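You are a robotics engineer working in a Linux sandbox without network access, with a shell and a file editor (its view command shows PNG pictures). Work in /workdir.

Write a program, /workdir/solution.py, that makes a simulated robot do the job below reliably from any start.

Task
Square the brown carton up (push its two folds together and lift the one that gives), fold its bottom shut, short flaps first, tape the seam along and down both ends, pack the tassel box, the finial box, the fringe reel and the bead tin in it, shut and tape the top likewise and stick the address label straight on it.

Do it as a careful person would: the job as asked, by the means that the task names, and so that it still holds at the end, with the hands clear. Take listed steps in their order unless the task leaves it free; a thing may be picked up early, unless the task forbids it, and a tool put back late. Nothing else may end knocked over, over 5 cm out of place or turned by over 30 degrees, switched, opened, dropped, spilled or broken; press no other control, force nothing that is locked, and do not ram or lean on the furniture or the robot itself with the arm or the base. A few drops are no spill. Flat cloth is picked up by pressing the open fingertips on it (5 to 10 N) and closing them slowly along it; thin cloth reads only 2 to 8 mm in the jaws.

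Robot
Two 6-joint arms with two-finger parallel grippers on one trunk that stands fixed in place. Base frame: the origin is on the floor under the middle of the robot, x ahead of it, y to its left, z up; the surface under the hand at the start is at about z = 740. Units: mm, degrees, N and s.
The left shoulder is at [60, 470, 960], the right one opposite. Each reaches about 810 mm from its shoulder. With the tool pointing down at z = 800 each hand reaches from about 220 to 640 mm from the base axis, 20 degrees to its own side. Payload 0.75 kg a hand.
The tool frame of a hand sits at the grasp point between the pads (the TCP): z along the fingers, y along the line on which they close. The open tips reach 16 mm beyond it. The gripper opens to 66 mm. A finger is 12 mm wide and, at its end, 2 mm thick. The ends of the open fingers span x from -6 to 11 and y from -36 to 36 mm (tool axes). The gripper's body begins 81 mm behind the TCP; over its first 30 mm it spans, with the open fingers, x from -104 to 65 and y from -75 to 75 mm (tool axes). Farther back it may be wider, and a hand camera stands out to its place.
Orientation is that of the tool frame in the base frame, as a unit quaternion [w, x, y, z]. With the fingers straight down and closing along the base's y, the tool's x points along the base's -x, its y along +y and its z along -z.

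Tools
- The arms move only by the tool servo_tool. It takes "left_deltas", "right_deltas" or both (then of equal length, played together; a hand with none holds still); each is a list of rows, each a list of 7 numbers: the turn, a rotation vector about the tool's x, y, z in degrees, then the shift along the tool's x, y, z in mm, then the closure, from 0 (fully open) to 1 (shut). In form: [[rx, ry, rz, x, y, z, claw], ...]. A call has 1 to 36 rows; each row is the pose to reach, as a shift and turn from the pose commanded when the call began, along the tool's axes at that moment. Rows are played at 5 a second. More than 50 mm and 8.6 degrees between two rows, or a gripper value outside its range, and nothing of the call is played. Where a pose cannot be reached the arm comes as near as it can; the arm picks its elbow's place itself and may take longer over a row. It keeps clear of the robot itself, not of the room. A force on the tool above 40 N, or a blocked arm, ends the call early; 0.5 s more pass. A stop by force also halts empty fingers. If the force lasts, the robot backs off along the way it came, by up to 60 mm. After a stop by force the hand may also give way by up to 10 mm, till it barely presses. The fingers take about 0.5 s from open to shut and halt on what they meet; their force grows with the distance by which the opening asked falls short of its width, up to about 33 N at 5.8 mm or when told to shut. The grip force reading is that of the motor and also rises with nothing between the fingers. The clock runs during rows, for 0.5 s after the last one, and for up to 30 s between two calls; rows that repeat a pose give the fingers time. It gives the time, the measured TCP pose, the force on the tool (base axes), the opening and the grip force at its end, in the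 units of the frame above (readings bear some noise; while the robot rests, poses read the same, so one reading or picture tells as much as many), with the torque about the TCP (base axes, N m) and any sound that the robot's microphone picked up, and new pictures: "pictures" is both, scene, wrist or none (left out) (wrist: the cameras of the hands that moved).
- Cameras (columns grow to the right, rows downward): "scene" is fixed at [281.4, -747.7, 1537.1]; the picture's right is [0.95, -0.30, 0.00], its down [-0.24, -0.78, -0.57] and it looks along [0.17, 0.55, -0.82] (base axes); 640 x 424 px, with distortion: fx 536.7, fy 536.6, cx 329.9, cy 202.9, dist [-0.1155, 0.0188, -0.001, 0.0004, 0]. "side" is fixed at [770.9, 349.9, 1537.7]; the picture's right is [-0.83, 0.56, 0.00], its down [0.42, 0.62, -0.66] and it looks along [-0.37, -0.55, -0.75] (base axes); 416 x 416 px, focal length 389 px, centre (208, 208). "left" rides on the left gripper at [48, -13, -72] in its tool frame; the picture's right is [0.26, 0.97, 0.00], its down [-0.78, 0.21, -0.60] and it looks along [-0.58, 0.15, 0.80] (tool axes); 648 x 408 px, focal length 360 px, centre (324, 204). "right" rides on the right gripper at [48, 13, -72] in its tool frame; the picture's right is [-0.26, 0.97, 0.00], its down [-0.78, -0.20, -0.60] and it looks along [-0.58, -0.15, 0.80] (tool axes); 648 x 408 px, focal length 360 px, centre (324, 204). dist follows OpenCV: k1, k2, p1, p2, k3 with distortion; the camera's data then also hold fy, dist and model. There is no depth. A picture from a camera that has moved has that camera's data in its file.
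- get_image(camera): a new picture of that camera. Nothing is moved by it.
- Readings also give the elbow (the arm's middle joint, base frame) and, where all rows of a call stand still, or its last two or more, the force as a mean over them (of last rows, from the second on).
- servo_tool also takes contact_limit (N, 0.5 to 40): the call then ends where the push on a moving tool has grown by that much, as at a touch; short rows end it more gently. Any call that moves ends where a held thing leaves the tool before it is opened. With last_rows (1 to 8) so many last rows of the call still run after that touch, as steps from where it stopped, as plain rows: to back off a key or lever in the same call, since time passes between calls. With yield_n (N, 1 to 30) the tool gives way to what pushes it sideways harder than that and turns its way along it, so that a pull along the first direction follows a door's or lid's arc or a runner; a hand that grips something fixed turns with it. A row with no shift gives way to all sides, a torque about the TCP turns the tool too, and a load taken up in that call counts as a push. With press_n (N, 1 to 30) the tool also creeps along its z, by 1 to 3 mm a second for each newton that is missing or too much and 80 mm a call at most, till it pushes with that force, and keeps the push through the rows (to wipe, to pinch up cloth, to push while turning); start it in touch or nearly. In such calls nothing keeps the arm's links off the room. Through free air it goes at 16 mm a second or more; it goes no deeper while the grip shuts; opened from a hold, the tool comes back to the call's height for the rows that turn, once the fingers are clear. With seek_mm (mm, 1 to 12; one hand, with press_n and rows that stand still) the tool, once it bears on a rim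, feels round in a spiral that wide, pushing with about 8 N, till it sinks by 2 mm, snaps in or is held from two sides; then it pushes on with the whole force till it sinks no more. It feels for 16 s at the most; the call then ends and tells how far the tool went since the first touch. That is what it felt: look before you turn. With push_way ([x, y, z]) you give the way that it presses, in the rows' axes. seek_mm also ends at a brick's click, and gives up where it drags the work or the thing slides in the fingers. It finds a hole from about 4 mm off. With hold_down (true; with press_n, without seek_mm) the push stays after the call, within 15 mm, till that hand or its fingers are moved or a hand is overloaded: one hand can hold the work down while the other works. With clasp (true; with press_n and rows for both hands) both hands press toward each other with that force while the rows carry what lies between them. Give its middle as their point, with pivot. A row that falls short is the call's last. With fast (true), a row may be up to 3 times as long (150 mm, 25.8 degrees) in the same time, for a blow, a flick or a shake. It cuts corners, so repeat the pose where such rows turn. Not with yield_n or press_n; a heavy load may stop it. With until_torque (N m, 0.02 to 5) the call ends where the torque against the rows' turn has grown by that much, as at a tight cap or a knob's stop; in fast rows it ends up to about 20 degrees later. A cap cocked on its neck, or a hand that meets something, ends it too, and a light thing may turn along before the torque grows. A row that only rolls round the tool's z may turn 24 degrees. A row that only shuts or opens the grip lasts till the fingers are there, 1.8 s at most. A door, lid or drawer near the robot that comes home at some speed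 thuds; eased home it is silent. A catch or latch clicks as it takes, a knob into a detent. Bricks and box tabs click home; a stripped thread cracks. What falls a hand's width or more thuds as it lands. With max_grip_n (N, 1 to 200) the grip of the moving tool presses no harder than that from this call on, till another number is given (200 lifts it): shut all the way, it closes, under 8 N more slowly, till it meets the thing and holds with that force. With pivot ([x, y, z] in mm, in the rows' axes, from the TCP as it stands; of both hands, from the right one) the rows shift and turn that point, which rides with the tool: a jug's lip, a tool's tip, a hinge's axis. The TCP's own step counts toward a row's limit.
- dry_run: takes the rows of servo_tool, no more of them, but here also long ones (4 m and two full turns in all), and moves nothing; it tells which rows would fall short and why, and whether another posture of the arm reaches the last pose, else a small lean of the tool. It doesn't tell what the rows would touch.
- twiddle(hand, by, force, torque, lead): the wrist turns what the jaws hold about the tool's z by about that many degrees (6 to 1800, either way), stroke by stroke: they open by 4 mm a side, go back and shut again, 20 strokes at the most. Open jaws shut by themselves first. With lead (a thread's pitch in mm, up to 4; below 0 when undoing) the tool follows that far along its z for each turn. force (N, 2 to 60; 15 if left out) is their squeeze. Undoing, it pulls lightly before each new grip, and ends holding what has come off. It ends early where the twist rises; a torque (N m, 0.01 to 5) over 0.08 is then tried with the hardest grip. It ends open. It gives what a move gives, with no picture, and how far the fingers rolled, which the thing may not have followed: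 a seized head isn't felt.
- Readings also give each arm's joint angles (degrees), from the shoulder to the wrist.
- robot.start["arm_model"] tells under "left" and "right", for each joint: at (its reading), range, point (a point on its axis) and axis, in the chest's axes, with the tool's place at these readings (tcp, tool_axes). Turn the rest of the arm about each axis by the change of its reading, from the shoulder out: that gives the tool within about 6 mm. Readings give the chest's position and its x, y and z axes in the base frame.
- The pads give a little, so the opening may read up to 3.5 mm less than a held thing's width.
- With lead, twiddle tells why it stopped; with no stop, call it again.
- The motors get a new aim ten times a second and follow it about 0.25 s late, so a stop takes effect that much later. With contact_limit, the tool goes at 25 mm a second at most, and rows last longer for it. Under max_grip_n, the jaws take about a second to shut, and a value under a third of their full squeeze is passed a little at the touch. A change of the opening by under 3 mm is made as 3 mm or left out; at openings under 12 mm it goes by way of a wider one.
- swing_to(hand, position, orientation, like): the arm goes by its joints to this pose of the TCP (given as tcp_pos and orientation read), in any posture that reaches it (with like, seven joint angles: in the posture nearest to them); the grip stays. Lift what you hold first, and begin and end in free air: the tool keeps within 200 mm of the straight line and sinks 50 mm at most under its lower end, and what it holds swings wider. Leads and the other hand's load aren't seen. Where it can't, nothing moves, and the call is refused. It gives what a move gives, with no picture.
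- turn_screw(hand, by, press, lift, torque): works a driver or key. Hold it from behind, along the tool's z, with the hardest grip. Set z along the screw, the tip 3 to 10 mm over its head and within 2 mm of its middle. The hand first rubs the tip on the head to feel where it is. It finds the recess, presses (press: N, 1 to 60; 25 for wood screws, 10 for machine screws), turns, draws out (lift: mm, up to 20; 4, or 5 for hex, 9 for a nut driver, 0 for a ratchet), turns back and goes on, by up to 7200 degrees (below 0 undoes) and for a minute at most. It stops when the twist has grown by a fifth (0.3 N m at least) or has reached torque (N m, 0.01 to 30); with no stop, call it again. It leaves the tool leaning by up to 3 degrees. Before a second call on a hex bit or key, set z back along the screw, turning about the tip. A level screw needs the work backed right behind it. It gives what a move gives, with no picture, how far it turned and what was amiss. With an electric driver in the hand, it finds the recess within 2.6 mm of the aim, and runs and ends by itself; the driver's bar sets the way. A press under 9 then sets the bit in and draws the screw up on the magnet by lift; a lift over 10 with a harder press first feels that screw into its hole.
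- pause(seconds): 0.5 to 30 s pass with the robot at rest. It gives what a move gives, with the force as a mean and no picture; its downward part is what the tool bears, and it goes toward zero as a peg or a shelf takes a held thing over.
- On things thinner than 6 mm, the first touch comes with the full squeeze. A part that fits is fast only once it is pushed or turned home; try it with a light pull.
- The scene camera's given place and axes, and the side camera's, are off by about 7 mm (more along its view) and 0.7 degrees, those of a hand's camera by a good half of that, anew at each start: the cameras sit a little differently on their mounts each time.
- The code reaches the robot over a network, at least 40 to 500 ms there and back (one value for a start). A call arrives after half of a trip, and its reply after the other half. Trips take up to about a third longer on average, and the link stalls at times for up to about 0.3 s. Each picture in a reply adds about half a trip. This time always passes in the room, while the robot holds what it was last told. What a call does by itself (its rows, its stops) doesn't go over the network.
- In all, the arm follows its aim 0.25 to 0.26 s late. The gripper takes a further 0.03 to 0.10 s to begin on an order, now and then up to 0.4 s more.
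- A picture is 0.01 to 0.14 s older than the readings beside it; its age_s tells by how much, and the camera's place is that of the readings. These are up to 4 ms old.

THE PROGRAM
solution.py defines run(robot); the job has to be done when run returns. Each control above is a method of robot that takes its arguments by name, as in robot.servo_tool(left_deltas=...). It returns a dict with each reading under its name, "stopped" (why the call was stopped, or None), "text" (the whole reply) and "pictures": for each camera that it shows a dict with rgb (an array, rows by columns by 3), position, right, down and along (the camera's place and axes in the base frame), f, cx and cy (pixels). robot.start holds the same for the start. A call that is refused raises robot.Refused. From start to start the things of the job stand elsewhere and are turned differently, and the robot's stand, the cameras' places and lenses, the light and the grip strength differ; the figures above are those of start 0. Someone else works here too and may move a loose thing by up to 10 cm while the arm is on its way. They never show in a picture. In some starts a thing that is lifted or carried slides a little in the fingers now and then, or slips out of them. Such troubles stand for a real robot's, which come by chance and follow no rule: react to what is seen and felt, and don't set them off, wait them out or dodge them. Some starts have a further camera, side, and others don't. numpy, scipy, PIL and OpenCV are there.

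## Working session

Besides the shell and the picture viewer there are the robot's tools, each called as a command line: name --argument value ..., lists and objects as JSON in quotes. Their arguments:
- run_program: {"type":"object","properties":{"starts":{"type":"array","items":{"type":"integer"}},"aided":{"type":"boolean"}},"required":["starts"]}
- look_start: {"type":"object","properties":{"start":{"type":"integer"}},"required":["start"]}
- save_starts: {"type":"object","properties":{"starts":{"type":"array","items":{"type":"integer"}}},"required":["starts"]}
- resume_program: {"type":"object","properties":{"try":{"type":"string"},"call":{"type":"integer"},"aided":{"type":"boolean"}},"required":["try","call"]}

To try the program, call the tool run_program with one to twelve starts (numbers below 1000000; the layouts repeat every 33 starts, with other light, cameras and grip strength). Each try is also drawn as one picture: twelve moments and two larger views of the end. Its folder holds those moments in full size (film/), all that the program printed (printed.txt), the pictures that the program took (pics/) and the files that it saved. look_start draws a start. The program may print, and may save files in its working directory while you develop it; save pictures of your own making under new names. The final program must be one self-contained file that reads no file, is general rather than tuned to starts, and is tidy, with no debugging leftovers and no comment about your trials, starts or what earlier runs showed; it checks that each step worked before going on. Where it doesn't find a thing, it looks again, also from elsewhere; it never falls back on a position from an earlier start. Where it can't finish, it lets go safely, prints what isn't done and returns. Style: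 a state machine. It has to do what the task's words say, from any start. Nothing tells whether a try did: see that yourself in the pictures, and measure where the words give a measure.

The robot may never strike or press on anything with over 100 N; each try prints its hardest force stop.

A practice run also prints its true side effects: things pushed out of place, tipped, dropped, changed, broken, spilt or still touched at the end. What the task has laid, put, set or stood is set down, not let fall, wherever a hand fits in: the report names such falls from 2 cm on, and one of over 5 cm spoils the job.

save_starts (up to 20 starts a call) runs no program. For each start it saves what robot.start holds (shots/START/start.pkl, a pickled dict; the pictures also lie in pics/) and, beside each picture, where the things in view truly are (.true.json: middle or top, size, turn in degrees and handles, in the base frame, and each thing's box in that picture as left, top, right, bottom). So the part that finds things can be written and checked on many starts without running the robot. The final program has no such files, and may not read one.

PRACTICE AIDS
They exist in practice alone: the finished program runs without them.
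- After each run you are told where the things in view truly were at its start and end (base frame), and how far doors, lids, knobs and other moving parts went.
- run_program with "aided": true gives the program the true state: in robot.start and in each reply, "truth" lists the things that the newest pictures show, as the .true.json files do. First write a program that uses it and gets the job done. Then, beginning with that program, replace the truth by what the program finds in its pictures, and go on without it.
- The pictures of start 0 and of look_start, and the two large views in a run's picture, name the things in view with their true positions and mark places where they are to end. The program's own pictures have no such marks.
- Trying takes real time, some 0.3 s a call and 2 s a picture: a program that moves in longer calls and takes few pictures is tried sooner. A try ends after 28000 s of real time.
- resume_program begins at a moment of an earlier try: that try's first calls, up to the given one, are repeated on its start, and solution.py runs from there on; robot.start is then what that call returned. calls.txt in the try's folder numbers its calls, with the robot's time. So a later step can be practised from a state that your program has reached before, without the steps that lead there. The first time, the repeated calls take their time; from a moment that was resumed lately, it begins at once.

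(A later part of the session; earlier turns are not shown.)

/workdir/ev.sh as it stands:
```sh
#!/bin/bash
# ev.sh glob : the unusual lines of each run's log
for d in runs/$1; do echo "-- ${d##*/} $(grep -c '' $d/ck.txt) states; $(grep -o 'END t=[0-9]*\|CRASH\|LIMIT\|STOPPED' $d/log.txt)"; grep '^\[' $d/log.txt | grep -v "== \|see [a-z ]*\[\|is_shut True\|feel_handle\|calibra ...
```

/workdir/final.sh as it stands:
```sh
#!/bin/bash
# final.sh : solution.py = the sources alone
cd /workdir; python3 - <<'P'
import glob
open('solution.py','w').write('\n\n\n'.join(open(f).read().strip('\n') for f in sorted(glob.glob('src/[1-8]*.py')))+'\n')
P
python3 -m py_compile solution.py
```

run_program --starts '[232,233,234,235,236,237,238,239,240,241,242,243]'

```text
start 232: the program ran to its end; ended at 935 s after 366 calls; force stops 0; side effects: none; picture: runs/102_start232/film.png
truly, at the start (base frame, mm): brown carton middle [485.0, -115.0, 742.0], turned -90.0 degrees; tassel box middle [329.0, 63.0, 755.0], turned 105.0 degrees; brown carton inside top [440.0, -115.0, 828.0], turned -90.0 degrees; finial box middle [423.0, 146.0, 757.0], turned -171.0 degrees; fringe reel middle [537.0, 74.0, 759.0], turned 151.0 degrees; bead tin middle [382.0, 258.0, 757.0], turned -120.0 degrees; address label middle [531.0, 193.0, 815.0], turned -78.0 degrees; brown carton left bottom flap middle [395.0, -80.0, 749.0], turned to 0.0 degrees (shut 90.0, open 0.0); brown carton front bottom flap middle [391.0, -115.0, 742.0], turned to 0.0 degrees (shut 90.0, open 0.0); brown carton left wall middle [485.0, -80.0, 749.0], turned to 2.0 degrees (shut 90.0, open 0.0); brown carton back bottom flap middle [391.0, -285.0, 752.0], turned to 0.0 degrees (shut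 90.0, open 0.0); brown carton right bottom flap middle [395.0, -320.0, 745.0], turned to -0.0 degrees (shut 90.0, open 0.0); brown carton back wall middle [485.0, -285.0, 752.0], turned to 178.0 degrees (shut 90.0, open 0.0); brown carton left top flap middle [575.0, -80.0, 749.0], turned to 0.0 degrees (shut 90.0, open 0.0); label feeder middle [556.0, 198.0, 777.0], turned -78.0 degrees; brown carton front top flap middle [579.0, -115.0, 742.0], turned to 0.0 degrees (shut 90.0, open 0.0)
truly, at the end (base frame, mm): brown carton middle [451.0, -97.0, 792.0], turned -44.0 degrees; tassel box middle [418.0, -125.0, 762.0], turned 137.0 degrees; brown carton inside top [391.0, -160.0, 748.0], turned -44.0 degrees; finial box middle [362.0, -187.0, 764.0], turned 135.0 degrees; fringe reel middle [421.0, -123.0, 796.0], turned 77.0 degrees; bead tin middle [363.0, -183.0, 799.0], turned -107.0 degrees; address label middle [407.0, -120.0, 845.0], turned -134.0 degrees; brown carton right top flap middle [447.0, -212.0, 839.0], turned to 90.0 degrees (shut 90.0, open 0.0); brown carton back top flap middle [357.0, -188.0, 843.0], turned to 90.3 degrees (shut 90.0, open 0.0); brown carton back wall middle [327.0, -219.0, 792.0], turned to 88.4 degrees (shut 90.0, open 0.0); label feeder middle [556.0, 198.0, 777.0], turned -78.0 degrees; brown carton right wall middle [477.0, -243.0, 792.0], turned to 91.6 degrees (shut 90.0, open 0.0); red tape gun middle [568.0, -475.0, 769.0], turned 5.0 degrees; brown carton front top flap middle [421.0, -129.0, 843.0], turned to 90.3 degrees (shut 90.0, open 0.0); brown carton left top flap middle [331.0, -105.0, 838.0], turned to 91.9 degrees (shut 90.0, open 0.0); brown carton right bottom flap middle [447.0, -212.0, 745.0],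 turned to 89.7 degrees (shut 90.0, open 0.0)
truly, parts that move: brown carton left bottom flap turns from 90 (shut) to 0 (open) degrees: 0 at the start, 0 to 167.8 on the way, 89.7 at the end; brown carton front bottom flap turns from 90 (shut) to 0 (open) degrees: 0 at the start, 0 to 90.3 on the way, 90 at the end; brown carton left wall turns from 90 (shut) to 0 (open) degrees: 2 at the start, 2 to 135 on the way, 91.6 at the end; brown carton back bottom flap turns from 90 (shut) to 0 (open) degrees: 0 at the start, 0 to 90.4 on the way, 90 at the end; brown carton right bottom flap turns from 90 (shut) to 0 (open) degrees: -0 at the start, -0 to 158.9 on the way, 89.7 at the end; brown carton back wall turns from 90 (shut) to 0 (open) degrees: 178 at the start, 45 to 178 on the way, 88.4 at the end; brown carton left top flap turns from 90 (shut) to 0 (open) degrees: 0 at the start, 0 to 167.5 on the way, 91.9 at the end; brown carton front top flap turns from 90 (shut) to 0 (open) degrees: 0 at the start, 0 to 90.3 on the way, 90.3 at the end

start 233: the program ran to its end; ended at 887 s after 362 calls; force stops 0; side effects: none; picture: runs/102_start233/film.png
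truly, at the start (base frame, mm): brown carton middle [504.0, -187.0, 742.0], turned -100.0 degrees; tassel box middle [284.0, 7.0, 755.0], turned 96.0 degrees; brown carton inside top [460.0, -179.0, 828.0], turned -100.0 degrees; finial box middle [383.0, 15.0, 757.0], turned -130.0 degrees; fringe reel middle [376.0, 284.0, 759.0], turned -137.0 degrees; bead tin middle [343.0, 122.0, 757.0], turned 140.0 degrees; address label middle [510.0, 83.0, 815.0], turned -111.0 degrees; brown carton front bottom flap middle [412.0, -171.0, 742.0], turned to 0.0 degrees (shut 90.0, open 0.0); brown carton left bottom flap middle [422.0, -137.0, 749.0], turned to 0.0 degrees (shut 90.0, open 0.0); brown carton back bottom flap middle [382.0, -338.0, 752.0], turned to 0.0 degrees (shut 90.0, open 0.0); brown carton left wall middle [510.0, -152.0, 749.0], turned to 2.0 degrees (shut 90.0, open 0.0); brown carton right bottom flap middle [380.0, -373.0, 745.0], turned to -0.0 degrees (shut 90.0, open 0.0); brown carton back wall middle [475.0, -354.0, 752.0], turned to 178.0 degrees (shut 90.0, open 0.0); brown carton right wall middle [468.0, -389.0, 745.0], turned to 2.0 degrees (shut 90.0, open 0.0); brown carton left top flap middle [599.0, -168.0, 749.0], turned to 0.0 degrees (shut 90.0, open 0.0); label feeder middle [534.0, 74.0, 777.0], turned -111.0 degrees
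truly, at the end (base frame, mm): brown carton middle [448.0, -95.0, 792.0], turned -47.0 degrees; tassel box middle [411.0, -129.0, 762.0], turned 133.0 degrees; brown carton inside top [385.0, -155.0, 748.0], turned -47.0 degrees; finial box middle [355.0, -180.0, 763.0], turned 132.0 degrees; fringe reel middle [418.0, -123.0, 796.0], turned -124.0 degrees; bead tin middle [356.0, -176.0, 797.0], turned 148.0 degrees; address label middle [405.0, -116.0, 845.0], turned -136.0 degrees; brown carton right top flap middle [438.0, -209.0, 839.0], turned to 90.0 degrees (shut 90.0, open 0.0); brown carton back top flap middle [349.0, -181.0, 843.0], turned to 90.3 degrees (shut 90.0, open 0.0); brown carton right wall middle [466.0, -242.0, 792.0], turned to 91.6 degrees (shut 90.0, open 0.0); brown carton back wall middle [318.0, -211.0, 792.0], turned to 88.4 degrees (shut 90.0, open 0.0); red tape gun middle [506.0, -569.0, 769.0], turned -20.0 degrees; brown carton front top flap middle [416.0, -125.0, 843.0], turned to 90.3 degrees (shut 90.0, open 0.0); brown carton right bottom flap middle [438.0, -209.0, 745.0], turned to 89.7 degrees (shut 90.0, open 0.0); brown carton left top flap middle [328.0, -96.0, 838.0], turned to 91.6 degrees (shut 90.0, open 0.0); brown carton back bottom flap middle [349.0, -181.0, 742.0], turned to 90.0 degrees (shut 90.0, open 0.0)
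truly, parts that move: brown carton front bottom flap turns from 90 (shut) to 0 (open) degrees: 0 at the start, 0 to 90.3 on the way, 90 at the end; brown carton left bottom flap turns from 90 (shut) to 0 (open) degrees: 0 at the start, 0 to 167.7 on the way, 89.7 at the end; brown carton back bottom flap turns from 90 (shut) to 0 (open) degrees: 0 at the start, 0 to 90.3 on the way, 90 at the end; brown carton left wall turns from 90 (shut) to 0 (open) degrees: 2 at the start, 2 to 135 on the way, 91.6 at the end; brown carton right bottom flap turns from 90 (shut) to 0 (open) degrees: -0 at the start, -0 to 159.1 on the way, 89.7 at the end; brown carton back wall turns from 90 (shut) to 0 (open) degrees: 178 at the start, 45 to 178 on the way, 88.4 at the end; brown carton right wall turns from 90 (shut) to 0 (open) degrees: 2 at the start, 2 to 135 on the way, 91.6 at the end; brown carton left top flap turns from 90 (shut) to 0 (open) degrees: 0 at the start, 0 to 167.3 on the way, 91.6 at the end

start 234: the program ran to its end; ended at 850 s after 356 calls; force stops 0; side effects: none; picture: runs/102_start234/film.png
truly, at the start (base frame, mm): brown carton middle [386.0, -198.0, 742.0], turned -74.0 degrees; tassel box middle [387.0, 140.0, 755.0], turned 95.0 degrees; brown carton inside top [343.0, -211.0, 828.0], turned -74.0 degrees; finial box middle [305.0, 8.0, 757.0], turned -101.0 degrees; fringe reel middle [281.0, 139.0, 759.0], turned 21.0 degrees; bead tin middle [426.0, 30.0, 757.0], turned 106.0 degrees; address label middle [524.0, 100.0, 815.0], turned -82.0 degrees; brown carton back wall middle [434.0, -361.0, 752.0], turned to 178.0 degrees (shut 90.0, open 0.0); brown carton back top flap middle [524.0, -335.0, 752.0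], turned to 0.0 degrees (shut 90.0, open 0.0); brown carton right wall middle [444.0, -395.0, 745.0], turned to 2.0 degrees (shut 90.0, open 0.0); brown carton right top flap middle [530.0, -370.0, 745.0], turned to -0.0 degrees (shut 90.0, open 0.0); brown carton back bottom flap middle [344.0, -388.0, 752.0], turned to 0.0 degrees (shut 90.0, open 0.0); brown carton front top flap middle [476.0, -172.0, 742.0], turned to 0.0 degrees (shut 90.0, open 0.0); brown carton right bottom flap middle [357.0, -420.0, 745.0], turned to -0.0 degrees (shut 90.0, open 0.0); brown carton left wall middle [376.0, -164.0, 749.0], turned to 2.0 degrees (shut 90.0, open 0.0); brown carton left top flap middle [462.0, -139.0, 749.0], turned to 0.0 degrees (shut 90.0, open 0.0)
truly, at the end (base frame, mm): brown carton middle [458.0, -99.0, 792.0], turned -44.0 degrees; tassel box middle [431.0, -133.0, 762.0], turned 132.0 degrees; brown carton inside top [398.0, -161.0, 748.0], turned -44.0 degrees; finial box middle [374.0, -188.0, 763.0], turned -44.0 degrees; fringe reel middle [428.0, -129.0, 796.0], turned 68.0 degrees; bead tin middle [368.0, -188.0, 797.0], turned 95.0 degrees; address label middle [418.0, -123.0, 845.0], turned -134.0 degrees; brown carton right top flap middle [455.0, -213.0, 839.0], turned to 90.1 degrees (shut 90.0, open 0.0); brown carton back top flap middle [365.0, -190.0, 843.0], turned to 90.3 degrees (shut 90.0, open 0.0); brown carton back wall middle [335.0, -221.0, 792.0], turned to 88.7 degrees (shut 90.0, open 0.0); brown carton right wall middle [485.0, -244.0, 792.0], turned to 91.3 degrees (shut 90.0, open 0.0); red tape gun middle [491.0, -643.0, 769.0], turned -3.0 degrees; brown carton front top flap middle [429.0, -130.0, 843.0], turned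 to 90.3 degrees (shut 90.0, open 0.0); label feeder middle [550.0, 103.0, 777.0], turned -82.0 degrees; brown carton left top flap middle [339.0, -106.0, 838.0], turned to 91.4 degrees (shut 90.0, open 0.0); brown carton right bottom flap middle [455.0, -213.0, 745.0], turned to 89.7 degrees (shut 90.0, open 0.0)
truly, parts that move: brown carton back wall turns from 90 (shut) to 0 (open) degrees: 178 at the start, 45 to 178 on the way, 88.7 at the end; brown carton back top flap turns from 90 (shut) to 0 (open) degrees: 0 at the start, -2.7 to 90.3 on the way, 90.3 at the end; brown carton right wall turns from 90 (shut) to 0 (open) degrees: 2 at the start, 2 to 135 on the way, 91.3 at the end; brown carton right top flap turns from 90 (shut) to 0 (open) degrees: -0 at the start, -0 to 158.5 on the way, 90.1 at the end; brown carton back bottom flap turns from 90 (shut) to 0 (open) degrees: 0 at the start, 0 to 90.3 on the way, 90 at the end; brown carton front top flap turns from 90 (shut) to 0 (open) degrees: 0 at the start, 0 to 90.3 on the way, 90.3 at the end; brown carton right bottom flap turns from 90 (shut) to 0 (open) degrees: -0 at the start, -0 to 158.8 on the way, 89.7 at the end; brown carton left wall turns from 90 (shut) to 0 (open) degrees: 2 at the start, 2 to 135 on the way, 91.3 at the end

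start 235: the program ran to its end; ended at 914 s after 383 calls; force stops 0; side effects: none; picture: runs/102_start235/film.png
truly, at the start (base frame, mm): brown carton middle [484.0, -269.0, 742.0], turned -79.0 degrees; tassel box middle [321.0, -124.0, 755.0], turned -1.0 degrees; brown carton inside top [440.0, -277.0, 828.0], turned -79.0 degrees; finial box middle [307.0, 62.0, 757.0], turned 97.0 degrees; fringe reel middle [505.0, 171.0, 759.0], turned -1.0 degrees; bead tin middle [411.0, 60.0, 757.0], turned 74.0 degrees; address label middle [515.0, 12.0, 815.0], turned -87.0 degrees; label feeder middle [541.0, 13.0, 777.0], turned -87.0 degrees; brown carton left bottom flap middle [389.0, -251.0, 749.0], turned to 0.0 degrees (shut 90.0, open 0.0); brown carton front bottom flap middle [391.0, -286.0, 742.0], turned to 0.0 degrees (shut 90.0, open 0.0); brown carton left wall middle [477.0, -235.0, 749.0], turned to 2.0 degrees (shut 90.0, open 0.0); brown carton back bottom flap middle [423.0, -453.0, 752.0], turned to 0.0 degrees (shut 90.0, open 0.0); brown carton left top flap middle [566.0, -218.0, 749.0], turned to 0.0 degrees (shut 90.0, open 0.0); brown carton front top flap middle [576.0, -252.0, 742.0], turned to 0.0 degrees (shut 90.0, open 0.0); brown carton back wall middle [515.0, -436.0, 752.0], turned to 178.0 degrees (shut 90.0, open 0.0); brown carton back top flap middle [607.0, -419.0, 752.0], turned to 0.0 degrees (shut 90.0, open 0.0)
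truly, at the end (base frame, mm): brown carton middle [453.0, -91.0, 792.0], turned -45.0 degrees; tassel box middle [418.0, -128.0, 762.0], turned 134.0 degrees; brown carton inside top [393.0, -153.0, 748.0], turned -45.0 degrees; finial box middle [366.0, -181.0, 763.0], turned 137.0 degrees; fringe reel middle [425.0, -119.0, 796.0], turned -17.0 degrees; bead tin middle [366.0, -175.0, 797.0], turned 29.0 degrees; address label middle [415.0, -113.0, 845.0], turned -134.0 degrees; brown carton right top flap middle [448.0, -206.0, 839.0], turned to 90.0 degrees (shut 90.0, open 0.0); brown carton back top flap middle [359.0, -181.0, 843.0], turned to 90.3 degrees (shut 90.0, open 0.0); brown carton back wall middle [328.0, -211.0, 792.0], turned to 88.6 degrees (shut 90.0, open 0.0); brown carton right wall middle [478.0, -237.0, 792.0], turned to 91.4 degrees (shut 90.0, open 0.0); brown carton front top flap middle [423.0, -122.0, 843.0], turned to 90.3 degrees (shut 90.0, open 0.0); brown carton left top flap middle [334.0, -97.0, 838.0], turned to 91.5 degrees (shut 90.0, open 0.0); red tape gun middle [529.0, -671.0, 769.0], turned 24.0 degrees; brown carton back bottom flap middle [359.0, -181.0, 742.0], turned to 90.0 degrees (shut 90.0, open 0.0); pale spindle middle [460.0, 754.0, 791.0], turned -90.0 degrees
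truly, parts that move: brown carton left bottom flap turns from 90 (shut) to 0 (open) degrees: 0 at the start, 0 to 167.5 on the way, 89.7 at the end; brown carton front bottom flap turns from 90 (shut) to 0 (open) degrees: 0 at the start, 0 to 90.3 on the way, 90 at the end; brown carton left wall turns from 90 (shut) to 0 (open) degrees: 2 at the start, 2 to 135 on the way, 91.4 at the end; brown carton back bottom flap turns from 90 (shut) to 0 (open) degrees: 0 at the start, 0 to 90.3 on the way, 90 at the end; brown carton left top flap turns from 90 (shut) to 0 (open) degrees: 0 at the start, 0 to 167.4 on the way, 91.5 at the end; brown carton front top flap turns from 90 (shut) to 0 (open) degrees: 0 at the start, 0 to 90.3 on the way, 90.3 at the end; brown carton back wall turns from 90 (shut) to 0 (open) degrees: 178 at the start, 45 to 178 on the way, 88.6 at the end; brown carton back top flap turns from 90 (shut) to 0 (open) degrees: 0 at the start, -4.3 to 90.3 on the way, 90.3 at the end

start 236: the program ran to its end; ended at 986 s after 386 calls; force stops 0; side effects: none; picture: runs/102_start236/film.png
truly, at the start (base frame, mm): brown carton middle [485.0, -165.0, 742.0], turned -90.0 degrees; tassel box middle [337.0, 8.0, 755.0], turned 41.0 degrees; brown carton inside top [440.0, -165.0, 828.0], turned -90.0 degrees; finial box middle [376.0, 153.0, 757.0], turned -154.0 degrees; fringe reel middle [458.0, 59.0, 759.0], turned 89.0 degrees; bead tin middle [528.0, 212.0, 757.0], turned 35.0 degrees; address label middle [590.0, 80.0, 815.0], turned -90.0 degrees; brown carton back bottom flap middle [391.0, -335.0, 752.0], turned to 0.0 degrees (shut 90.0, open 0.0); brown carton front bottom flap middle [391.0, -165.0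, 742.0], turned to 0.0 degrees (shut 90.0, open 0.0); brown carton back wall middle [485.0, -335.0, 752.0], turned to 178.0 degrees (shut 90.0, open 0.0); brown carton left bottom flap middle [395.0, -130.0, 749.0], turned to 0.0 degrees (shut 90.0, open 0.0); brown carton right bottom flap middle [395.0, -370.0, 745.0], turned to -0.0 degrees (shut 90.0, open 0.0); brown carton left wall middle [485.0, -130.0, 749.0], turned to 2.0 degrees (shut 90.0, open 0.0); brown carton right wall middle [485.0, -370.0, 745.0], turned to 2.0 degrees (shut 90.0, open 0.0); brown carton back top flap middle [579.0, -335.0, 752.0], turned to 0.0 degrees (shut 90.0, open 0.0); brown carton front top flap middle [579.0, -165.0, 742.0], turned to 0.0 degrees (shut 90.0, open 0.0)
truly, at the end (base frame, mm): brown carton middle [454.0, -93.0, 792.0], turned -41.0 degrees; tassel box middle [435.0, -120.0, 762.0], turned 130.0 degrees; brown carton inside top [397.0, -159.0, 748.0], turned -41.0 degrees; finial box middle [371.0, -185.0, 763.0], turned 139.0 degrees; fringe reel middle [429.0, -122.0, 796.0], turned 73.0 degrees; bead tin middle [369.0, -184.0, 797.0], turned 23.0 degrees; address label middle [412.0, -122.0, 845.0], turned -132.0 degrees; brown carton right top flap middle [454.0, -208.0, 839.0], turned to 90.0 degrees (shut 90.0, open 0.0); brown carton back top flap middle [364.0, -188.0, 843.0], turned to 90.3 degrees (shut 90.0, open 0.0); brown carton back wall middle [335.0, -220.0, 792.0], turned to 88.3 degrees (shut 90.0, open 0.0); brown carton right wall middle [486.0, -237.0, 792.0], turned to 91.7 degrees (shut 90.0, open 0.0); red tape gun middle [512.0, -586.0, 769.0], turned 5.0 degrees; brown carton front top flap middle [425.0, -126.0, 843.0], turned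 to 90.3 degrees (shut 90.0, open 0.0); brown carton left top flap middle [335.0, -106.0, 837.0], turned to 92.3 degrees (shut 90.0, open 0.0); brown carton right bottom flap middle [454.0, -208.0, 745.0], turned to 89.7 degrees (shut 90.0, open 0.0); brown carton back bottom flap middle [364.0, -188.0, 742.0], turned to 90.0 degrees (shut 90.0, open 0.0)
truly, parts that move: brown carton back bottom flap turns from 90 (shut) to 0 (open) degrees: 0 at the start, 0 to 90.3 on the way, 90 at the end; brown carton front bottom flap turns from 90 (shut) to 0 (open) degrees: 0 at the start, 0 to 90.3 on the way, 90 at the end; brown carton back wall turns from 90 (shut) to 0 (open) degrees: 178 at the start, 45 to 178 on the way, 88.3 at the end; brown carton left bottom flap turns from 90 (shut) to 0 (open) degrees: 0 at the start, 0 to 167.4 on the way, 89.7 at the end; brown carton right bottom flap turns from 90 (shut) to 0 (open) degrees: -0 at the start, -0 to 159 on the way, 89.7 at the end; brown carton left wall turns from 90 (shut) to 0 (open) degrees: 2 at the start, 2 to 135 on the way, 91.7 at the end; brown carton right wall turns from 90 (shut) to 0 (open) degrees: 2 at the start, 2 to 135 on the way, 91.7 at the end; brown carton back top flap turns from 90 (shut) to 0 (open) degrees: 0 at the start, -5.6 to 90.4 on the way, 90.3 at the end

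start 237: the program ran to its end; ended at 836 s after 344 calls; force stops 0; side effects: none; picture: runs/102_start237/film.png
truly, at the start (base frame, mm): brown carton middle [408.0, -126.0, 742.0], turned -73.0 degrees; tassel box middle [350.0, 69.0, 755.0], turned -109.0 degrees; brown carton inside top [366.0, -140.0, 828.0], turned -73.0 degrees; finial box middle [370.0, 190.0, 757.0], turned -118.0 degrees; fringe reel middle [504.0, 56.0, 759.0], turned 79.0 degrees; bead tin middle [479.0, 147.0, 757.0], turned 157.0 degrees; address label middle [617.0, 152.0, 815.0], turned -56.0 degrees; brown carton left bottom flap middle [312.0, -120.0, 749.0], turned to 0.0 degrees (shut 90.0, open 0.0); brown carton front bottom flap middle [319.0, -154.0, 742.0], turned to 0.0 degrees (shut 90.0, open 0.0); brown carton left wall middle [398.0, -93.0, 749.0], turned to 2.0 degrees (shut 90.0, open 0.0); brown carton back bottom flap middle [369.0, -316.0, 752.0], turned to 0.0 degrees (shut 90.0, open 0.0); brown carton left top flap middle [484.0, -66.0, 749.0], turned to 0.0 degrees (shut 90.0, open 0.0); brown carton front top flap middle [498.0, -99.0, 742.0], turned to 0.0 degrees (shut 90.0, open 0.0); brown carton back wall middle [459.0, -289.0, 752.0], turned to 178.0 degrees (shut 90.0, open 0.0); brown carton back top flap middle [548.0, -261.0, 752.0], turned to 0.0 degrees (shut 90.0, open 0.0)
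truly, at the end (base frame, mm): brown carton middle [454.0, -92.0, 792.0], turned -42.0 degrees; tassel box middle [421.0, -129.0, 762.0], turned -43.0 degrees; brown carton inside top [396.0, -157.0, 748.0], turned -42.0 degrees; finial box middle [370.0, -185.0, 763.0], turned -42.0 degrees; fringe reel middle [425.0, -121.0, 796.0], turned 95.0 degrees; bead tin middle [369.0, -181.0, 797.0], turned 159.0 degrees; address label middle [413.0, -117.0, 845.0], turned -132.0 degrees; brown carton right top flap middle [453.0, -207.0, 839.0], turned to 90.1 degrees (shut 90.0, open 0.0); brown carton back top flap middle [363.0, -186.0, 843.0], turned to 90.3 degrees (shut 90.0, open 0.0); brown carton back wall middle [334.0, -219.0, 792.0], turned to 88.6 degrees (shut 90.0, open 0.0); brown carton right wall middle [485.0, -237.0, 792.0], turned to 91.4 degrees (shut 90.0, open 0.0); brown carton front top flap middle [425.0, -124.0, 843.0], turned to 90.3 degrees (shut 90.0, open 0.0); red tape gun middle [597.0, -561.0, 769.0], turned -21.0 degrees; brown carton left top flap middle [335.0, -104.0, 838.0], turned to 91.6 degrees (shut 90.0, open 0.0); brown carton back bottom flap middle [363.0, -186.0, 742.0], turned to 90.0 degrees (shut 90.0, open 0.0); label feeder middle [638.0, 167.0, 777.0], turned -56.0 degrees
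truly, parts that move: brown carton left bottom flap turns from 90 (shut) to 0 (open) degrees: 0 at the start, 0 to 167.6 on the way, 89.7 at the end; brown carton front bottom flap turns from 90 (shut) to 0 (open) degrees: 0 at the start, 0 to 90.3 on the way, 90 at the end; brown carton left wall turns from 90 (shut) to 0 (open) degrees: 2 at the start, 2 to 135 on the way, 91.4 at the end; brown carton back bottom flap turns from 90 (shut) to 0 (open) degrees: 0 at the start, 0 to 90.3 on the way, 90 at the end; brown carton left top flap turns from 90 (shut) to 0 (open) degrees: 0 at the start, 0 to 167.9 on the way, 91.6 at the end; brown carton front top flap turns from 90 (shut) to 0 (open) degrees: 0 at the start, -0.2 to 90.3 on the way, 90.3 at the end; brown carton back wall turns from 90 (shut) to 0 (open) degrees: 178 at the start, 45 to 178 on the way, 88.6 at the end; brown carton back top flap turns from 90 (shut) to 0 (open) degrees: 0 at the start, -4.1 to 90.4 on the way, 90.3 at the end

start 238: the program ran to its end; ended at 810 s after 345 calls; force stops 0; side effects: none; picture: runs/102_start238/film.png
truly, at the start (base frame, mm): brown carton middle [461.0, -154.0, 742.0], turned -98.0 degrees; tassel box middle [345.0, 42.0, 755.0], turned 170.0 degrees; brown carton inside top [416.0, -148.0, 828.0], turned -98.0 degrees; finial box middle [318.0, 248.0, 757.0], turned 74.0 degrees; fringe reel middle [439.0, 51.0, 759.0], turned 179.0 degrees; bead tin middle [434.0, 249.0, 757.0], turned -46.0 degrees; address label middle [546.0, 135.0, 815.0], turned -65.0 degrees; brown carton front bottom flap middle [368.0, -142.0, 742.0], turned to 0.0 degrees (shut 90.0, open 0.0); brown carton left bottom flap middle [376.0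, -107.0, 749.0], turned to 0.0 degrees (shut 90.0, open 0.0); brown carton back bottom flap middle [345.0, -310.0, 752.0], turned to 0.0 degrees (shut 90.0, open 0.0); brown carton left wall middle [465.0, -119.0, 749.0], turned to 2.0 degrees (shut 90.0, open 0.0); brown carton right bottom flap middle [344.0, -345.0, 745.0], turned to -0.0 degrees (shut 90.0, open 0.0); brown carton back wall middle [438.0, -323.0, 752.0], turned to 178.0 degrees (shut 90.0, open 0.0); brown carton right wall middle [433.0, -358.0, 745.0], turned to 2.0 degrees (shut 90.0, open 0.0); brown carton left top flap middle [555.0, -132.0, 749.0], turned to 0.0 degrees (shut 90.0, open 0.0); brown carton front top flap middle [554.0, -167.0, 742.0], turned to 0.0 degrees (shut 90.0, open 0.0)
truly, at the end (base frame, mm): brown carton middle [453.0, -98.0, 792.0], turned -43.0 degrees; tassel box middle [416.0, -135.0, 762.0], turned 136.0 degrees; brown carton inside top [394.0, -161.0, 748.0], turned -43.0 degrees; finial box middle [367.0, -189.0, 763.0], turned 137.0 degrees; fringe reel middle [422.0, -128.0, 796.0], turned 166.0 degrees; bead tin middle [366.0, -190.0, 797.0], turned -58.0 degrees; address label middle [412.0, -123.0, 845.0], turned -134.0 degrees; brown carton right top flap middle [450.0, -213.0, 839.0], turned to 90.0 degrees (shut 90.0, open 0.0); brown carton back top flap middle [361.0, -190.0, 843.0], turned to 90.2 degrees (shut 90.0, open 0.0); red tape gun middle [491.0, -528.0, 769.0], turned -5.0 degrees; brown carton back wall middle [331.0, -222.0, 792.0], turned to 88.8 degrees (shut 90.0, open 0.0); brown carton right wall middle [481.0, -243.0, 792.0], turned to 91.2 degrees (shut 90.0, open 0.0); brown carton front top flap middle [423.0, -129.0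, 843.0], turned to 90.3 degrees (shut 90.0, open 0.0); label feeder middle [570.0, 146.0, 777.0], turned -65.0 degrees; brown carton left top flap middle [334.0, -107.0, 838.0], turned to 91.0 degrees (shut 90.0, open 0.0); brown carton back bottom flap middle [361.0, -190.0, 742.0], turned to 90.0 degrees (shut 90.0, open 0.0)
truly, parts that move: brown carton front bottom flap turns from 90 (shut) to 0 (open) degrees: 0 at the start, 0 to 90.3 on the way, 90 at the end; brown carton left bottom flap turns from 90 (shut) to 0 (open) degrees: 0 at the start, 0 to 167.4 on the way, 89.7 at the end; brown carton back bottom flap turns from 90 (shut) to 0 (open) degrees: 0 at the start, 0 to 90.3 on the way, 90 at the end; brown carton left wall turns from 90 (shut) to 0 (open) degrees: 2 at the start, 2 to 135 on the way, 91.2 at the end; brown carton right bottom flap turns from 90 (shut) to 0 (open) degrees: -0 at the start, -0 to 158.9 on the way, 89.7 at the end; brown carton back wall turns from 90 (shut) to 0 (open) degrees: 178 at the start, 45 to 178 on the way, 88.8 at the end; brown carton right wall turns from 90 (shut) to 0 (open) degrees: 2 at the start, 2 to 135 on the way, 91.2 at the end; brown carton left top flap turns from 90 (shut) to 0 (open) degrees: 0 at the start, 0 to 167 on the way, 91 at the end

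start 239: the program ran to its end; ended at 877 s after 357 calls; force stops 0; side effects: none; picture: runs/102_start239/film.png
truly, at the start (base frame, mm): tassel box middle [447.0, 123.0, 755.0], turned -85.0 degrees; brown carton inside top [448.0, -154.0, 828.0], turned -101.0 degrees; finial box middle [339.0, 137.0, 757.0], turned 140.0 degrees; fringe reel middle [474.0, 19.0, 759.0], turned -69.0 degrees; bead tin middle [457.0, 229.0, 757.0], turned 92.0 degrees; address label middle [590.0, 80.0, 815.0], turned -90.0 degrees; brown carton left bottom flap middle [411.0, -110.0, 749.0], turned to 0.0 degrees (shut 90.0, open 0.0); brown carton front bottom flap middle [400.0, -144.0, 742.0], turned to 0.0 degrees (shut 90.0, open 0.0); label feeder middle [616.0, 80.0, 777.0], turned -90.0 degrees; brown carton left wall middle [499.0, -128.0, 749.0], turned to 2.0 degrees (shut 90.0, open 0.0); brown carton back bottom flap middle [367.0, -311.0, 752.0], turned to 0.0 degrees (shut 90.0, open 0.0); brown carton right bottom flap middle [364.0, -346.0, 745.0], turned to -0.0 degrees (shut 90.0, open 0.0); brown carton back wall middle [459.0, -329.0, 752.0], turned to 178.0 degrees (shut 90.0, open 0.0); brown carton right wall middle [453.0, -364.0, 745.0], turned to 2.0 degrees (shut 90.0, open 0.0); brown carton left top flap middle [587.0, -145.0, 749.0], turned to 0.0 degrees (shut 90.0, open 0.0); brown carton front top flap middle [584.0, -180.0, 742.0], turned to 0.0 degrees (shut 90.0, open 0.0)
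truly, at the end (base frame, mm): brown carton middle [445.0, -96.0, 792.0], turned -45.0 degrees; tassel box middle [416.0, -127.0, 762.0], turned -48.0 degrees; brown carton inside top [384.0, -157.0, 748.0], turned -45.0 degrees; fringe reel middle [419.0, -125.0, 796.0], turned 3.0 degrees; bead tin middle [356.0, -182.0, 797.0], turned 75.0 degrees; address label middle [400.0, -121.0, 845.0], turned -135.0 degrees; brown carton right top flap middle [438.0, -210.0, 839.0], turned to 90.0 degrees (shut 90.0, open 0.0); brown carton back top flap middle [349.0, -185.0, 843.0], turned to 90.3 degrees (shut 90.0, open 0.0); brown carton back wall middle [319.0, -215.0, 792.0], turned to 88.4 degrees (shut 90.0, open 0.0); brown carton right wall middle [468.0, -242.0, 792.0], turned to 91.6 degrees (shut 90.0, open 0.0); red tape gun middle [514.0, -585.0, 769.0], turned 5.0 degrees; brown carton front top flap middle [414.0, -126.0, 843.0], turned to 90.3 degrees (shut 90.0, open 0.0); brown carton left top flap middle [325.0, -101.0, 838.0], turned to 91.8 degrees (shut 90.0, open 0.0); brown carton back bottom flap middle [349.0, -185.0, 742.0], turned to 90.0 degrees (shut 90.0, open 0.0)
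truly, parts that move: brown carton left bottom flap turns from 90 (shut) to 0 (open) degrees: 0 at the start, 0 to 167.2 on the way, 89.7 at the end; brown carton front bottom flap turns from 90 (shut) to 0 (open) degrees: 0 at the start, 0 to 90.3 on the way, 90 at the end; brown carton left wall turns from 90 (shut) to 0 (open) degrees: 2 at the start, 2 to 135 on the way, 91.6 at the end; brown carton back bottom flap turns from 90 (shut) to 0 (open) degrees: 0 at the start, 0 to 90.3 on the way, 90 at the end; brown carton right bottom flap turns from 90 (shut) to 0 (open) degrees: -0 at the start, -0 to 159.1 on the way, 89.7 at the end; brown carton back wall turns from 90 (shut) to 0 (open) degrees: 178 at the start, 45 to 178 on the way, 88.4 at the end; brown carton right wall turns from 90 (shut) to 0 (open) degrees: 2 at the start, 2 to 135 on the way, 91.6 at the end; brown carton left top flap turns from 90 (shut) to 0 (open) degrees: 0 at the start, 0 to 167.5 on the way, 91.8 at the end

start 240: the program ran to its end; ended at 944 s after 403 calls; force stops 0; side effects: none; picture: runs/102_start240/film.png
truly, at the start (base frame, mm): brown carton middle [554.0, -282.0, 742.0], turned -81.0 degrees; tassel box middle [414.0, -39.0, 755.0], turned 142.0 degrees; brown carton inside top [510.0, -288.0, 828.0], turned -81.0 degrees; finial box middle [413.0, 156.0, 757.0], turned -126.0 degrees; fringe reel middle [323.0, 133.0, 759.0], turned -106.0 degrees; bead tin middle [548.0, 14.0, 757.0], turned 92.0 degrees; address label middle [629.0, -56.0, 815.0], turned -92.0 degrees; brown carton front bottom flap middle [462.0, -296.0, 742.0], turned to 0.0 degrees (shut 90.0, open 0.0); brown carton left bottom flap middle [460.0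, -260.0, 749.0], turned to 0.0 degrees (shut 90.0, open 0.0); brown carton back bottom flap middle [487.0, -464.0, 752.0], turned to 0.0 degrees (shut 90.0, open 0.0); brown carton left wall middle [549.0, -247.0, 749.0], turned to 2.0 degrees (shut 90.0, open 0.0); brown carton back wall middle [580.0, -449.0, 752.0], turned to 178.0 degrees (shut 90.0, open 0.0); brown carton left top flap middle [638.0, -233.0, 749.0], turned to 0.0 degrees (shut 90.0, open 0.0); brown carton front top flap middle [647.0, -267.0, 742.0], turned to 0.0 degrees (shut 90.0, open 0.0); brown carton back top flap middle [673.0, -435.0, 752.0], turned to 0.0 degrees (shut 90.0, open 0.0); red tape gun middle [548.0, -684.0, 769.0], turned 21.0 degrees
truly, at the end (base frame, mm): brown carton middle [450.0, -140.0, 792.0], turned -48.0 degrees; tassel box middle [411.0, -172.0, 762.0], turned 130.0 degrees; finial box middle [357.0, -220.0, 764.0], turned -52.0 degrees; fringe reel middle [418.0, -168.0, 796.0], turned -143.0 degrees; bead tin middle [355.0, -221.0, 799.0], turned 85.0 degrees; address label middle [408.0, -160.0, 845.0], turned -139.0 degrees; brown carton right top flap middle [437.0, -254.0, 839.0], turned to 90.0 degrees (shut 90.0, open 0.0); brown carton back top flap middle [350.0, -223.0, 843.0], turned to 90.3 degrees (shut 90.0, open 0.0); brown carton right wall middle [465.0, -287.0, 792.0], turned to 91.4 degrees (shut 90.0, open 0.0); brown carton back wall middle [318.0, -252.0, 792.0], turned to 88.6 degrees (shut 90.0, open 0.0); brown carton front top flap middle [418.0, -169.0, 843.0], turned to 90.3 degrees (shut 90.0, open 0.0); brown carton left top flap middle [331.0, -138.0, 838.0], turned to 91.6 degrees (shut 90.0, open 0.0); red tape gun middle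 [552.0, -688.0, 769.0], turned 21.0 degrees; pale spindle middle [510.0, 704.0, 791.0], turned -90.0 degrees; brown carton back bottom flap middle [350.0, -223.0, 742.0], turned to 90.0 degrees (shut 90.0, open 0.0); bulb block middle [405.0, 730.0, 751.0], turned -90.0 degrees
truly, parts that move: brown carton front bottom flap turns from 90 (shut) to 0 (open) degrees: 0 at the start, 0 to 90.3 on the way, 90 at the end; brown carton left bottom flap turns from 90 (shut) to 0 (open) degrees: 0 at the start, 0 to 167.1 on the way, 89.7 at the end; brown carton back bottom flap turns from 90 (shut) to 0 (open) degrees: 0 at the start, 0 to 90.3 on the way, 90 at the end; brown carton left wall turns from 90 (shut) to 0 (open) degrees: 2 at the start, 2 to 135 on the way, 91.4 at the end; brown carton back wall turns from 90 (shut) to 0 (open) degrees: 178 at the start, 45 to 178 on the way, 88.6 at the end; brown carton left top flap turns from 90 (shut) to 0 (open) degrees: 0 at the start, -0.5 to 167.5 on the way, 91.6 at the end; brown carton front top flap turns from 90 (shut) to 0 (open) degrees: 0 at the start, -0.1 to 90.3 on the way, 90.3 at the end; brown carton back top flap turns from 90 (shut) to 0 (open) degrees: 0 at the start, -3.5 to 90.3 on the way, 90.3 at the end

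start 241: the program ran to its end; ended at 1005 s after 455 calls; force stops 0; side effects: none; picture: runs/102_start241/film.png
truly, at the start (base frame, mm): brown carton middle [485.0, -165.0, 742.0], turned -90.0 degrees; tassel box middle [346.0, 2.0, 755.0], turned -172.0 degrees; brown carton inside top [440.0, -165.0, 828.0], turned -90.0 degrees; finial box middle [375.0, 125.0, 757.0], turned 3.0 degrees; fringe reel middle [489.0, -3.0, 759.0], turned 93.0 degrees; bead tin middle [409.0, 202.0, 757.0], turned -25.0 degrees; address label middle [590.0, 80.0, 815.0], turned -90.0 degrees; label feeder middle [616.0, 80.0, 777.0], turned -90.0 degrees; brown carton back bottom flap middle [391.0, -335.0, 752.0], turned to 0.0 degrees (shut 90.0, open 0.0); brown carton front bottom flap middle [391.0, -165.0, 742.0], turned to 0.0 degrees (shut 90.0, open 0.0); brown carton left bottom flap middle [395.0, -130.0, 749.0], turned to 0.0 degrees (shut 90.0, open 0.0); brown carton back wall middle [485.0, -335.0, 752.0], turned to 178.0 degrees (shut 90.0, open 0.0); brown carton right bottom flap middle [395.0, -370.0, 745.0], turned to -0.0 degrees (shut 90.0, open 0.0); brown carton left wall middle [485.0, -130.0, 749.0], turned to 2.0 degrees (shut 90.0, open 0.0); brown carton right wall middle [485.0, -370.0, 745.0], turned to 2.0 degrees (shut 90.0, open 0.0); brown carton back top flap middle [579.0, -335.0, 752.0], turned to 0.0 degrees (shut 90.0, open 0.0)
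truly, at the end (base frame, mm): brown carton middle [440.0, -97.0, 792.0], turned -47.0 degrees; tassel box middle [406.0, -128.0, 762.0], turned 127.0 degrees; brown carton inside top [376.0, -157.0, 748.0], turned -47.0 degrees; finial box middle [346.0, -181.0, 764.0], turned -49.0 degrees; fringe reel middle [411.0, -122.0, 796.0], turned 87.0 degrees; address label middle [397.0, -118.0, 845.0], turned -137.0 degrees; brown carton right top flap middle [430.0, -212.0, 839.0], turned to 90.0 degrees (shut 90.0, open 0.0); brown carton back top flap middle [342.0, -184.0, 843.0], turned to 90.3 degrees (shut 90.0, open 0.0); brown carton right wall middle [458.0, -244.0, 792.0], turned to 91.3 degrees (shut 90.0, open 0.0); brown carton back wall middle [310.0, -213.0, 792.0], turned to 88.7 degrees (shut 90.0, open 0.0); red tape gun middle [510.0, -588.0, 769.0], turned 4.0 degrees; brown carton front top flap middle [408.0, -127.0, 843.0], turned to 90.3 degrees (shut 90.0, open 0.0); brown carton left top flap middle [320.0, -99.0, 838.0], turned to 91.3 degrees (shut 90.0, open 0.0); brown carton back bottom flap middle [342.0, -184.0, 742.0], turned to 90.0 degrees (shut 90.0, open 0.0)
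truly, parts that move: brown carton back bottom flap turns from 90 (shut) to 0 (open) degrees: 0 at the start, 0 to 90.3 on the way, 90 at the end; brown carton front bottom flap turns from 90 (shut) to 0 (open) degrees: 0 at the start, 0 to 90.3 on the way, 90 at the end; brown carton left bottom flap turns from 90 (shut) to 0 (open) degrees: 0 at the start, 0 to 167.5 on the way, 89.7 at the end; brown carton back wall turns from 90 (shut) to 0 (open) degrees: 178 at the start, 45 to 178 on the way, 88.7 at the end; brown carton right bottom flap turns from 90 (shut) to 0 (open) degrees: -0 at the start, -0 to 158.9 on the way, 89.7 at the end; brown carton left wall turns from 90 (shut) to 0 (open) degrees: 2 at the start, 2 to 135 on the way, 91.3 at the end; brown carton right wall turns from 90 (shut) to 0 (open) degrees: 2 at the start, 2 to 135 on the way, 91.3 at the end; brown carton back top flap turns from 90 (shut) to 0 (open) degrees: 0 at the start, -4.5 to 90.3 on the way, 90.3 at the end

start 242: the program ran to its end; ended at 931 s after 366 calls; force stops 0; side effects: none; picture: runs/102_start242/film.png
truly, at the start (base frame, mm): brown carton middle [362.0, -247.0, 742.0], turned -94.0 degrees; tassel box middle [318.0, 35.0, 755.0], turned -85.0 degrees; brown carton inside top [318.0, -245.0, 828.0], turned -94.0 degrees; finial box middle [367.0, 208.0, 757.0], turned 102.0 degrees; fringe reel middle [466.0, -31.0, 759.0], turned -88.0 degrees; bead tin middle [419.0, 108.0, 757.0], turned 124.0 degrees; address label middle [574.0, 25.0, 815.0], turned -71.0 degrees; brown carton front top flap middle [456.0, -253.0, 742.0], turned to 0.0 degrees (shut 90.0, open 0.0); brown carton left top flap middle [454.0, -218.0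, 749.0], turned to 0.0 degrees (shut 90.0, open 0.0); brown carton left wall middle [365.0, -212.0, 749.0], turned to 2.0 degrees (shut 90.0, open 0.0); brown carton back top flap middle [445.0, -423.0, 752.0], turned to 0.0 degrees (shut 90.0, open 0.0); brown carton back wall middle [352.0, -417.0, 752.0], turned to 178.0 degrees (shut 90.0, open 0.0); brown carton left bottom flap middle [275.0, -207.0, 749.0], turned to 0.0 degrees (shut 90.0, open 0.0); brown carton front bottom flap middle [269.0, -241.0, 742.0], turned to 0.0 degrees (shut 90.0, open 0.0); brown carton right top flap middle [439.0, -458.0, 745.0], turned to -0.0 degrees (shut 90.0, open 0.0); brown carton right wall middle [349.0, -452.0, 745.0], turned to 2.0 degrees (shut 90.0, open 0.0)
truly, at the end (base frame, mm): brown carton middle [449.0, -147.0, 792.0], turned -49.0 degrees; tassel box middle [412.0, -181.0, 762.0], turned -49.0 degrees; brown carton inside top [384.0, -204.0, 748.0], turned -49.0 degrees; fringe reel middle [421.0, -172.0, 796.0], turned -95.0 degrees; bead tin middle [354.0, -228.0, 797.0], turned 120.0 degrees; address label middle [408.0, -170.0, 845.0], turned -139.0 degrees; brown carton right top flap middle [434.0, -261.0, 839.0], turned to 90.0 degrees (shut 90.0, open 0.0); brown carton back top flap middle [348.0, -229.0, 843.0], turned to 90.3 degrees (shut 90.0, open 0.0); brown carton right wall middle [462.0, -294.0, 792.0], turned to 91.4 degrees (shut 90.0, open 0.0); brown carton back wall middle [315.0, -257.0, 792.0], turned to 88.6 degrees (shut 90.0, open 0.0); brown carton front top flap middle [416.0, -175.0, 843.0], turned to 90.3 degrees (shut 90.0, open 0.0); red tape gun middle [554.0, -635.0, 769.0], turned -11.0 degrees; brown carton right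 bottom flap middle [434.0, -261.0, 745.0], turned to 89.7 degrees (shut 90.0, open 0.0); brown carton left top flap middle [330.0, -143.0, 838.0], turned to 91.8 degrees (shut 90.0, open 0.0); brown carton back bottom flap middle [348.0, -229.0, 742.0], turned to 90.0 degrees (shut 90.0, open 0.0)
truly, parts that move: brown carton front top flap turns from 90 (shut) to 0 (open) degrees: 0 at the start, 0 to 90.3 on the way, 90.3 at the end; brown carton left top flap turns from 90 (shut) to 0 (open) degrees: 0 at the start, 0 to 167.6 on the way, 91.8 at the end; brown carton left wall turns from 90 (shut) to 0 (open) degrees: 2 at the start, 2 to 135 on the way, 91.4 at the end; brown carton back top flap turns from 90 (shut) to 0 (open) degrees: 0 at the start, -3.6 to 90.4 on the way, 90.3 at the end; brown carton back wall turns from 90 (shut) to 0 (open) degrees: 178 at the start, 45 to 178 on the way, 88.6 at the end; brown carton left bottom flap turns from 90 (shut) to 0 (open) degrees: 0 at the start, 0 to 167.8 on the way, 89.7 at the end; brown carton front bottom flap turns from 90 (shut) to 0 (open) degrees: 0 at the start, 0 to 90.3 on the way, 90 at the end; brown carton right top flap turns from 90 (shut) to 0 (open) degrees: -0 at the start, -0 to 158.3 on the way, 90 at the end

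start 243: the program ran to its end; ended at 816 s after 347 calls; force stops 0; side effects: none; picture: runs/102_start243/film.png
truly, at the start (base frame, mm): brown carton middle [435.0, -215.0, 742.0], turned -90.0 degrees; tassel box middle [320.0, -10.0, 755.0], turned -2.0 degrees; brown carton inside top [390.0, -215.0, 828.0], turned -90.0 degrees; finial box middle [325.0, 75.0, 757.0], turned 3.0 degrees; fringe reel middle [303.0, 159.0, 759.0], turned -68.0 degrees; bead tin middle [405.0, 177.0, 757.0], turned 175.0 degrees; address label middle [540.0, 30.0, 815.0], turned -90.0 degrees; brown carton left bottom flap middle [345.0, -180.0, 749.0], turned to 0.0 degrees (shut 90.0, open 0.0); brown carton front bottom flap middle [341.0, -215.0, 742.0], turned to 0.0 degrees (shut 90.0, open 0.0); brown carton left wall middle [435.0, -180.0, 749.0], turned to 2.0 degrees (shut 90.0, open 0.0); label feeder middle [566.0, 30.0, 777.0], turned -90.0 degrees; brown carton left top flap middle [525.0, -180.0, 749.0], turned to 0.0 degrees (shut 90.0, open 0.0); brown carton back bottom flap middle [341.0, -385.0, 752.0], turned to 0.0 degrees (shut 90.0, open 0.0); brown carton front top flap middle [529.0, -215.0, 742.0], turned to 0.0 degrees (shut 90.0, open 0.0); brown carton back wall middle [435.0, -385.0, 752.0], turned to 178.0 degrees (shut 90.0, open 0.0); brown carton right bottom flap middle [345.0, -420.0, 745.0], turned to -0.0 degrees (shut 90.0, open 0.0)
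truly, at the end (base frame, mm): brown carton middle [450.0, -97.0, 792.0], turned -43.0 degrees; tassel box middle [420.0, -132.0, 762.0], turned -48.0 degrees; brown carton inside top [391.0, -161.0, 748.0], turned -43.0 degrees; finial box middle [365.0, -188.0, 763.0], turned -43.0 degrees; fringe reel middle [422.0, -127.0, 796.0], turned -67.0 degrees; address label middle [409.0, -123.0, 845.0], turned -133.0 degrees; brown carton right top flap middle [448.0, -212.0, 839.0], turned to 90.0 degrees (shut 90.0, open 0.0); brown carton back top flap middle [358.0, -190.0, 843.0], turned to 90.2 degrees (shut 90.0, open 0.0); brown carton back wall middle [329.0, -222.0, 792.0], turned to 88.7 degrees (shut 90.0, open 0.0); brown carton right wall middle [479.0, -242.0, 792.0], turned to 91.3 degrees (shut 90.0, open 0.0); red tape gun middle [460.0, -637.0, 769.0], turned 4.0 degrees; brown carton front top flap middle [421.0, -129.0, 843.0], turned to 90.3 degrees (shut 90.0, open 0.0); brown carton left top flap middle [331.0, -107.0, 838.0], turned to 91.1 degrees (shut 90.0, open 0.0); brown carton back bottom flap middle [358.0, -190.0, 742.0], turned to 90.0 degrees (shut 90.0, open 0.0)
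truly, parts that move: brown carton left bottom flap turns from 90 (shut) to 0 (open) degrees: 0 at the start, 0 to 167.5 on the way, 89.7 at the end; brown carton front bottom flap turns from 90 (shut) to 0 (open) degrees: 0 at the start, 0 to 90.3 on the way, 90 at the end; brown carton left wall turns from 90 (shut) to 0 (open) degrees: 2 at the start, 2 to 135 on the way, 91.3 at the end; brown carton left top flap turns from 90 (shut) to 0 (open) degrees: 0 at the start, 0 to 167.1 on the way, 91.1 at the end; brown carton back bottom flap turns from 90 (shut) to 0 (open) degrees: 0 at the start, 0 to 90.3 on the way, 90 at the end; brown carton front top flap turns from 90 (shut) to 0 (open) degrees: 0 at the start, -0.1 to 90.3 on the way, 90.3 at the end; brown carton back wall turns from 90 (shut) to 0 (open) degrees: 178 at the start, 45 to 178 on the way, 88.7 at the end; brown carton right bottom flap turns from 90 (shut) to 0 (open) degrees: -0 at the start, -0 to 159.2 on the way, 89.7 at the end
```

```bash
cd /workdir; for d in runs/102_*; do echo -n "${d#runs/102_}: "; grep -i 'job is done\|not done' $d/log.txt; done; ./ev.sh '102_*' | grep -v "see carton NOT FOUND" | cut -c1-160
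```

```text
start232: [361] The job is done.
start233: [357] The job is done.
start234: [351] The job is done.
start235: [378] The job is done.
start236: [381] The job is done.
start237: [339] The job is done.
start238: [340] The job is done.
start239: [352] The job is done.
start240: [398] The job is done.
start241: [450] The job is done.
start242: [361] The job is done.
start243: [342] The job is done.
-- 102_start232 37 states; END t=934
-- 102_start233 37 states; END t=887
[216]    see finial box NOT FOUND off None  cpu1.1 
-- 102_start234 32 states; END t=850
-- 102_start235 38 states; END t=913
-- 102_start236 41 states; END t=986
-- 102_start237 31 states; END t=836
-- 102_start238 33 states; END t=810
-- 102_start239 34 states; END t=877
-- 102_start240 40 states; END t=944
-- 102_start241 43 states; END t=1005
[325]    ! ['take_gun'] ['stopped in row 5 (right hand): the held thing left the tool; the commanded pose is now the measured one']
[325] tape: the right hand has lost what it held
[356]     is_shut False
-- 102_start242 35 states; END t=931
-- 102_start243 33 states; END t=816
```

```bash
cd /workdir && ./final.sh && awk 'length>120' solution.py | wc -l; wc -l solution.py; grep -n "open(\|pickle\|truth\|CFG\|start [0-9]\|trial" solution.py | head; python3 -m pyflakes solution.py 2>&1 | head; head -30 solution.py; cp solution.py runs/solution_103.py
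```

```text
0
2450 solution.py
python3.13: No module named pyflakes
"""Sets a flat carton up, tapes its bottom, packs four goods in it, tapes its top and labels it.

The hands' cameras find the things and the errors of the arms' readings. The joints are soft, so a hand pushes by
being sent as far beyond its goal as the joints will give. `Job`, at the end, is the state machine.
Units are mm, degrees and N, in the base frame unless another one is named.
"""

import re
from collections import Counter
from contextlib import contextmanager, suppress
from functools import cached_property
from itertools import product

import cv2
import numpy as np
from numpy.lib.stride_tricks import sliding_window_view
from scipy.ndimage import map_coordinates
from scipy.optimize import least_squares
from scipy.spatial.transform import Rotation

# ---------------------------------------------------------------- geometry

TABLE = 740.0
HANDS = ("left", "right")
UP = np.array([0.0, 0.0, 1.0])


def vec(*values):
    return np.array(values, float)
```

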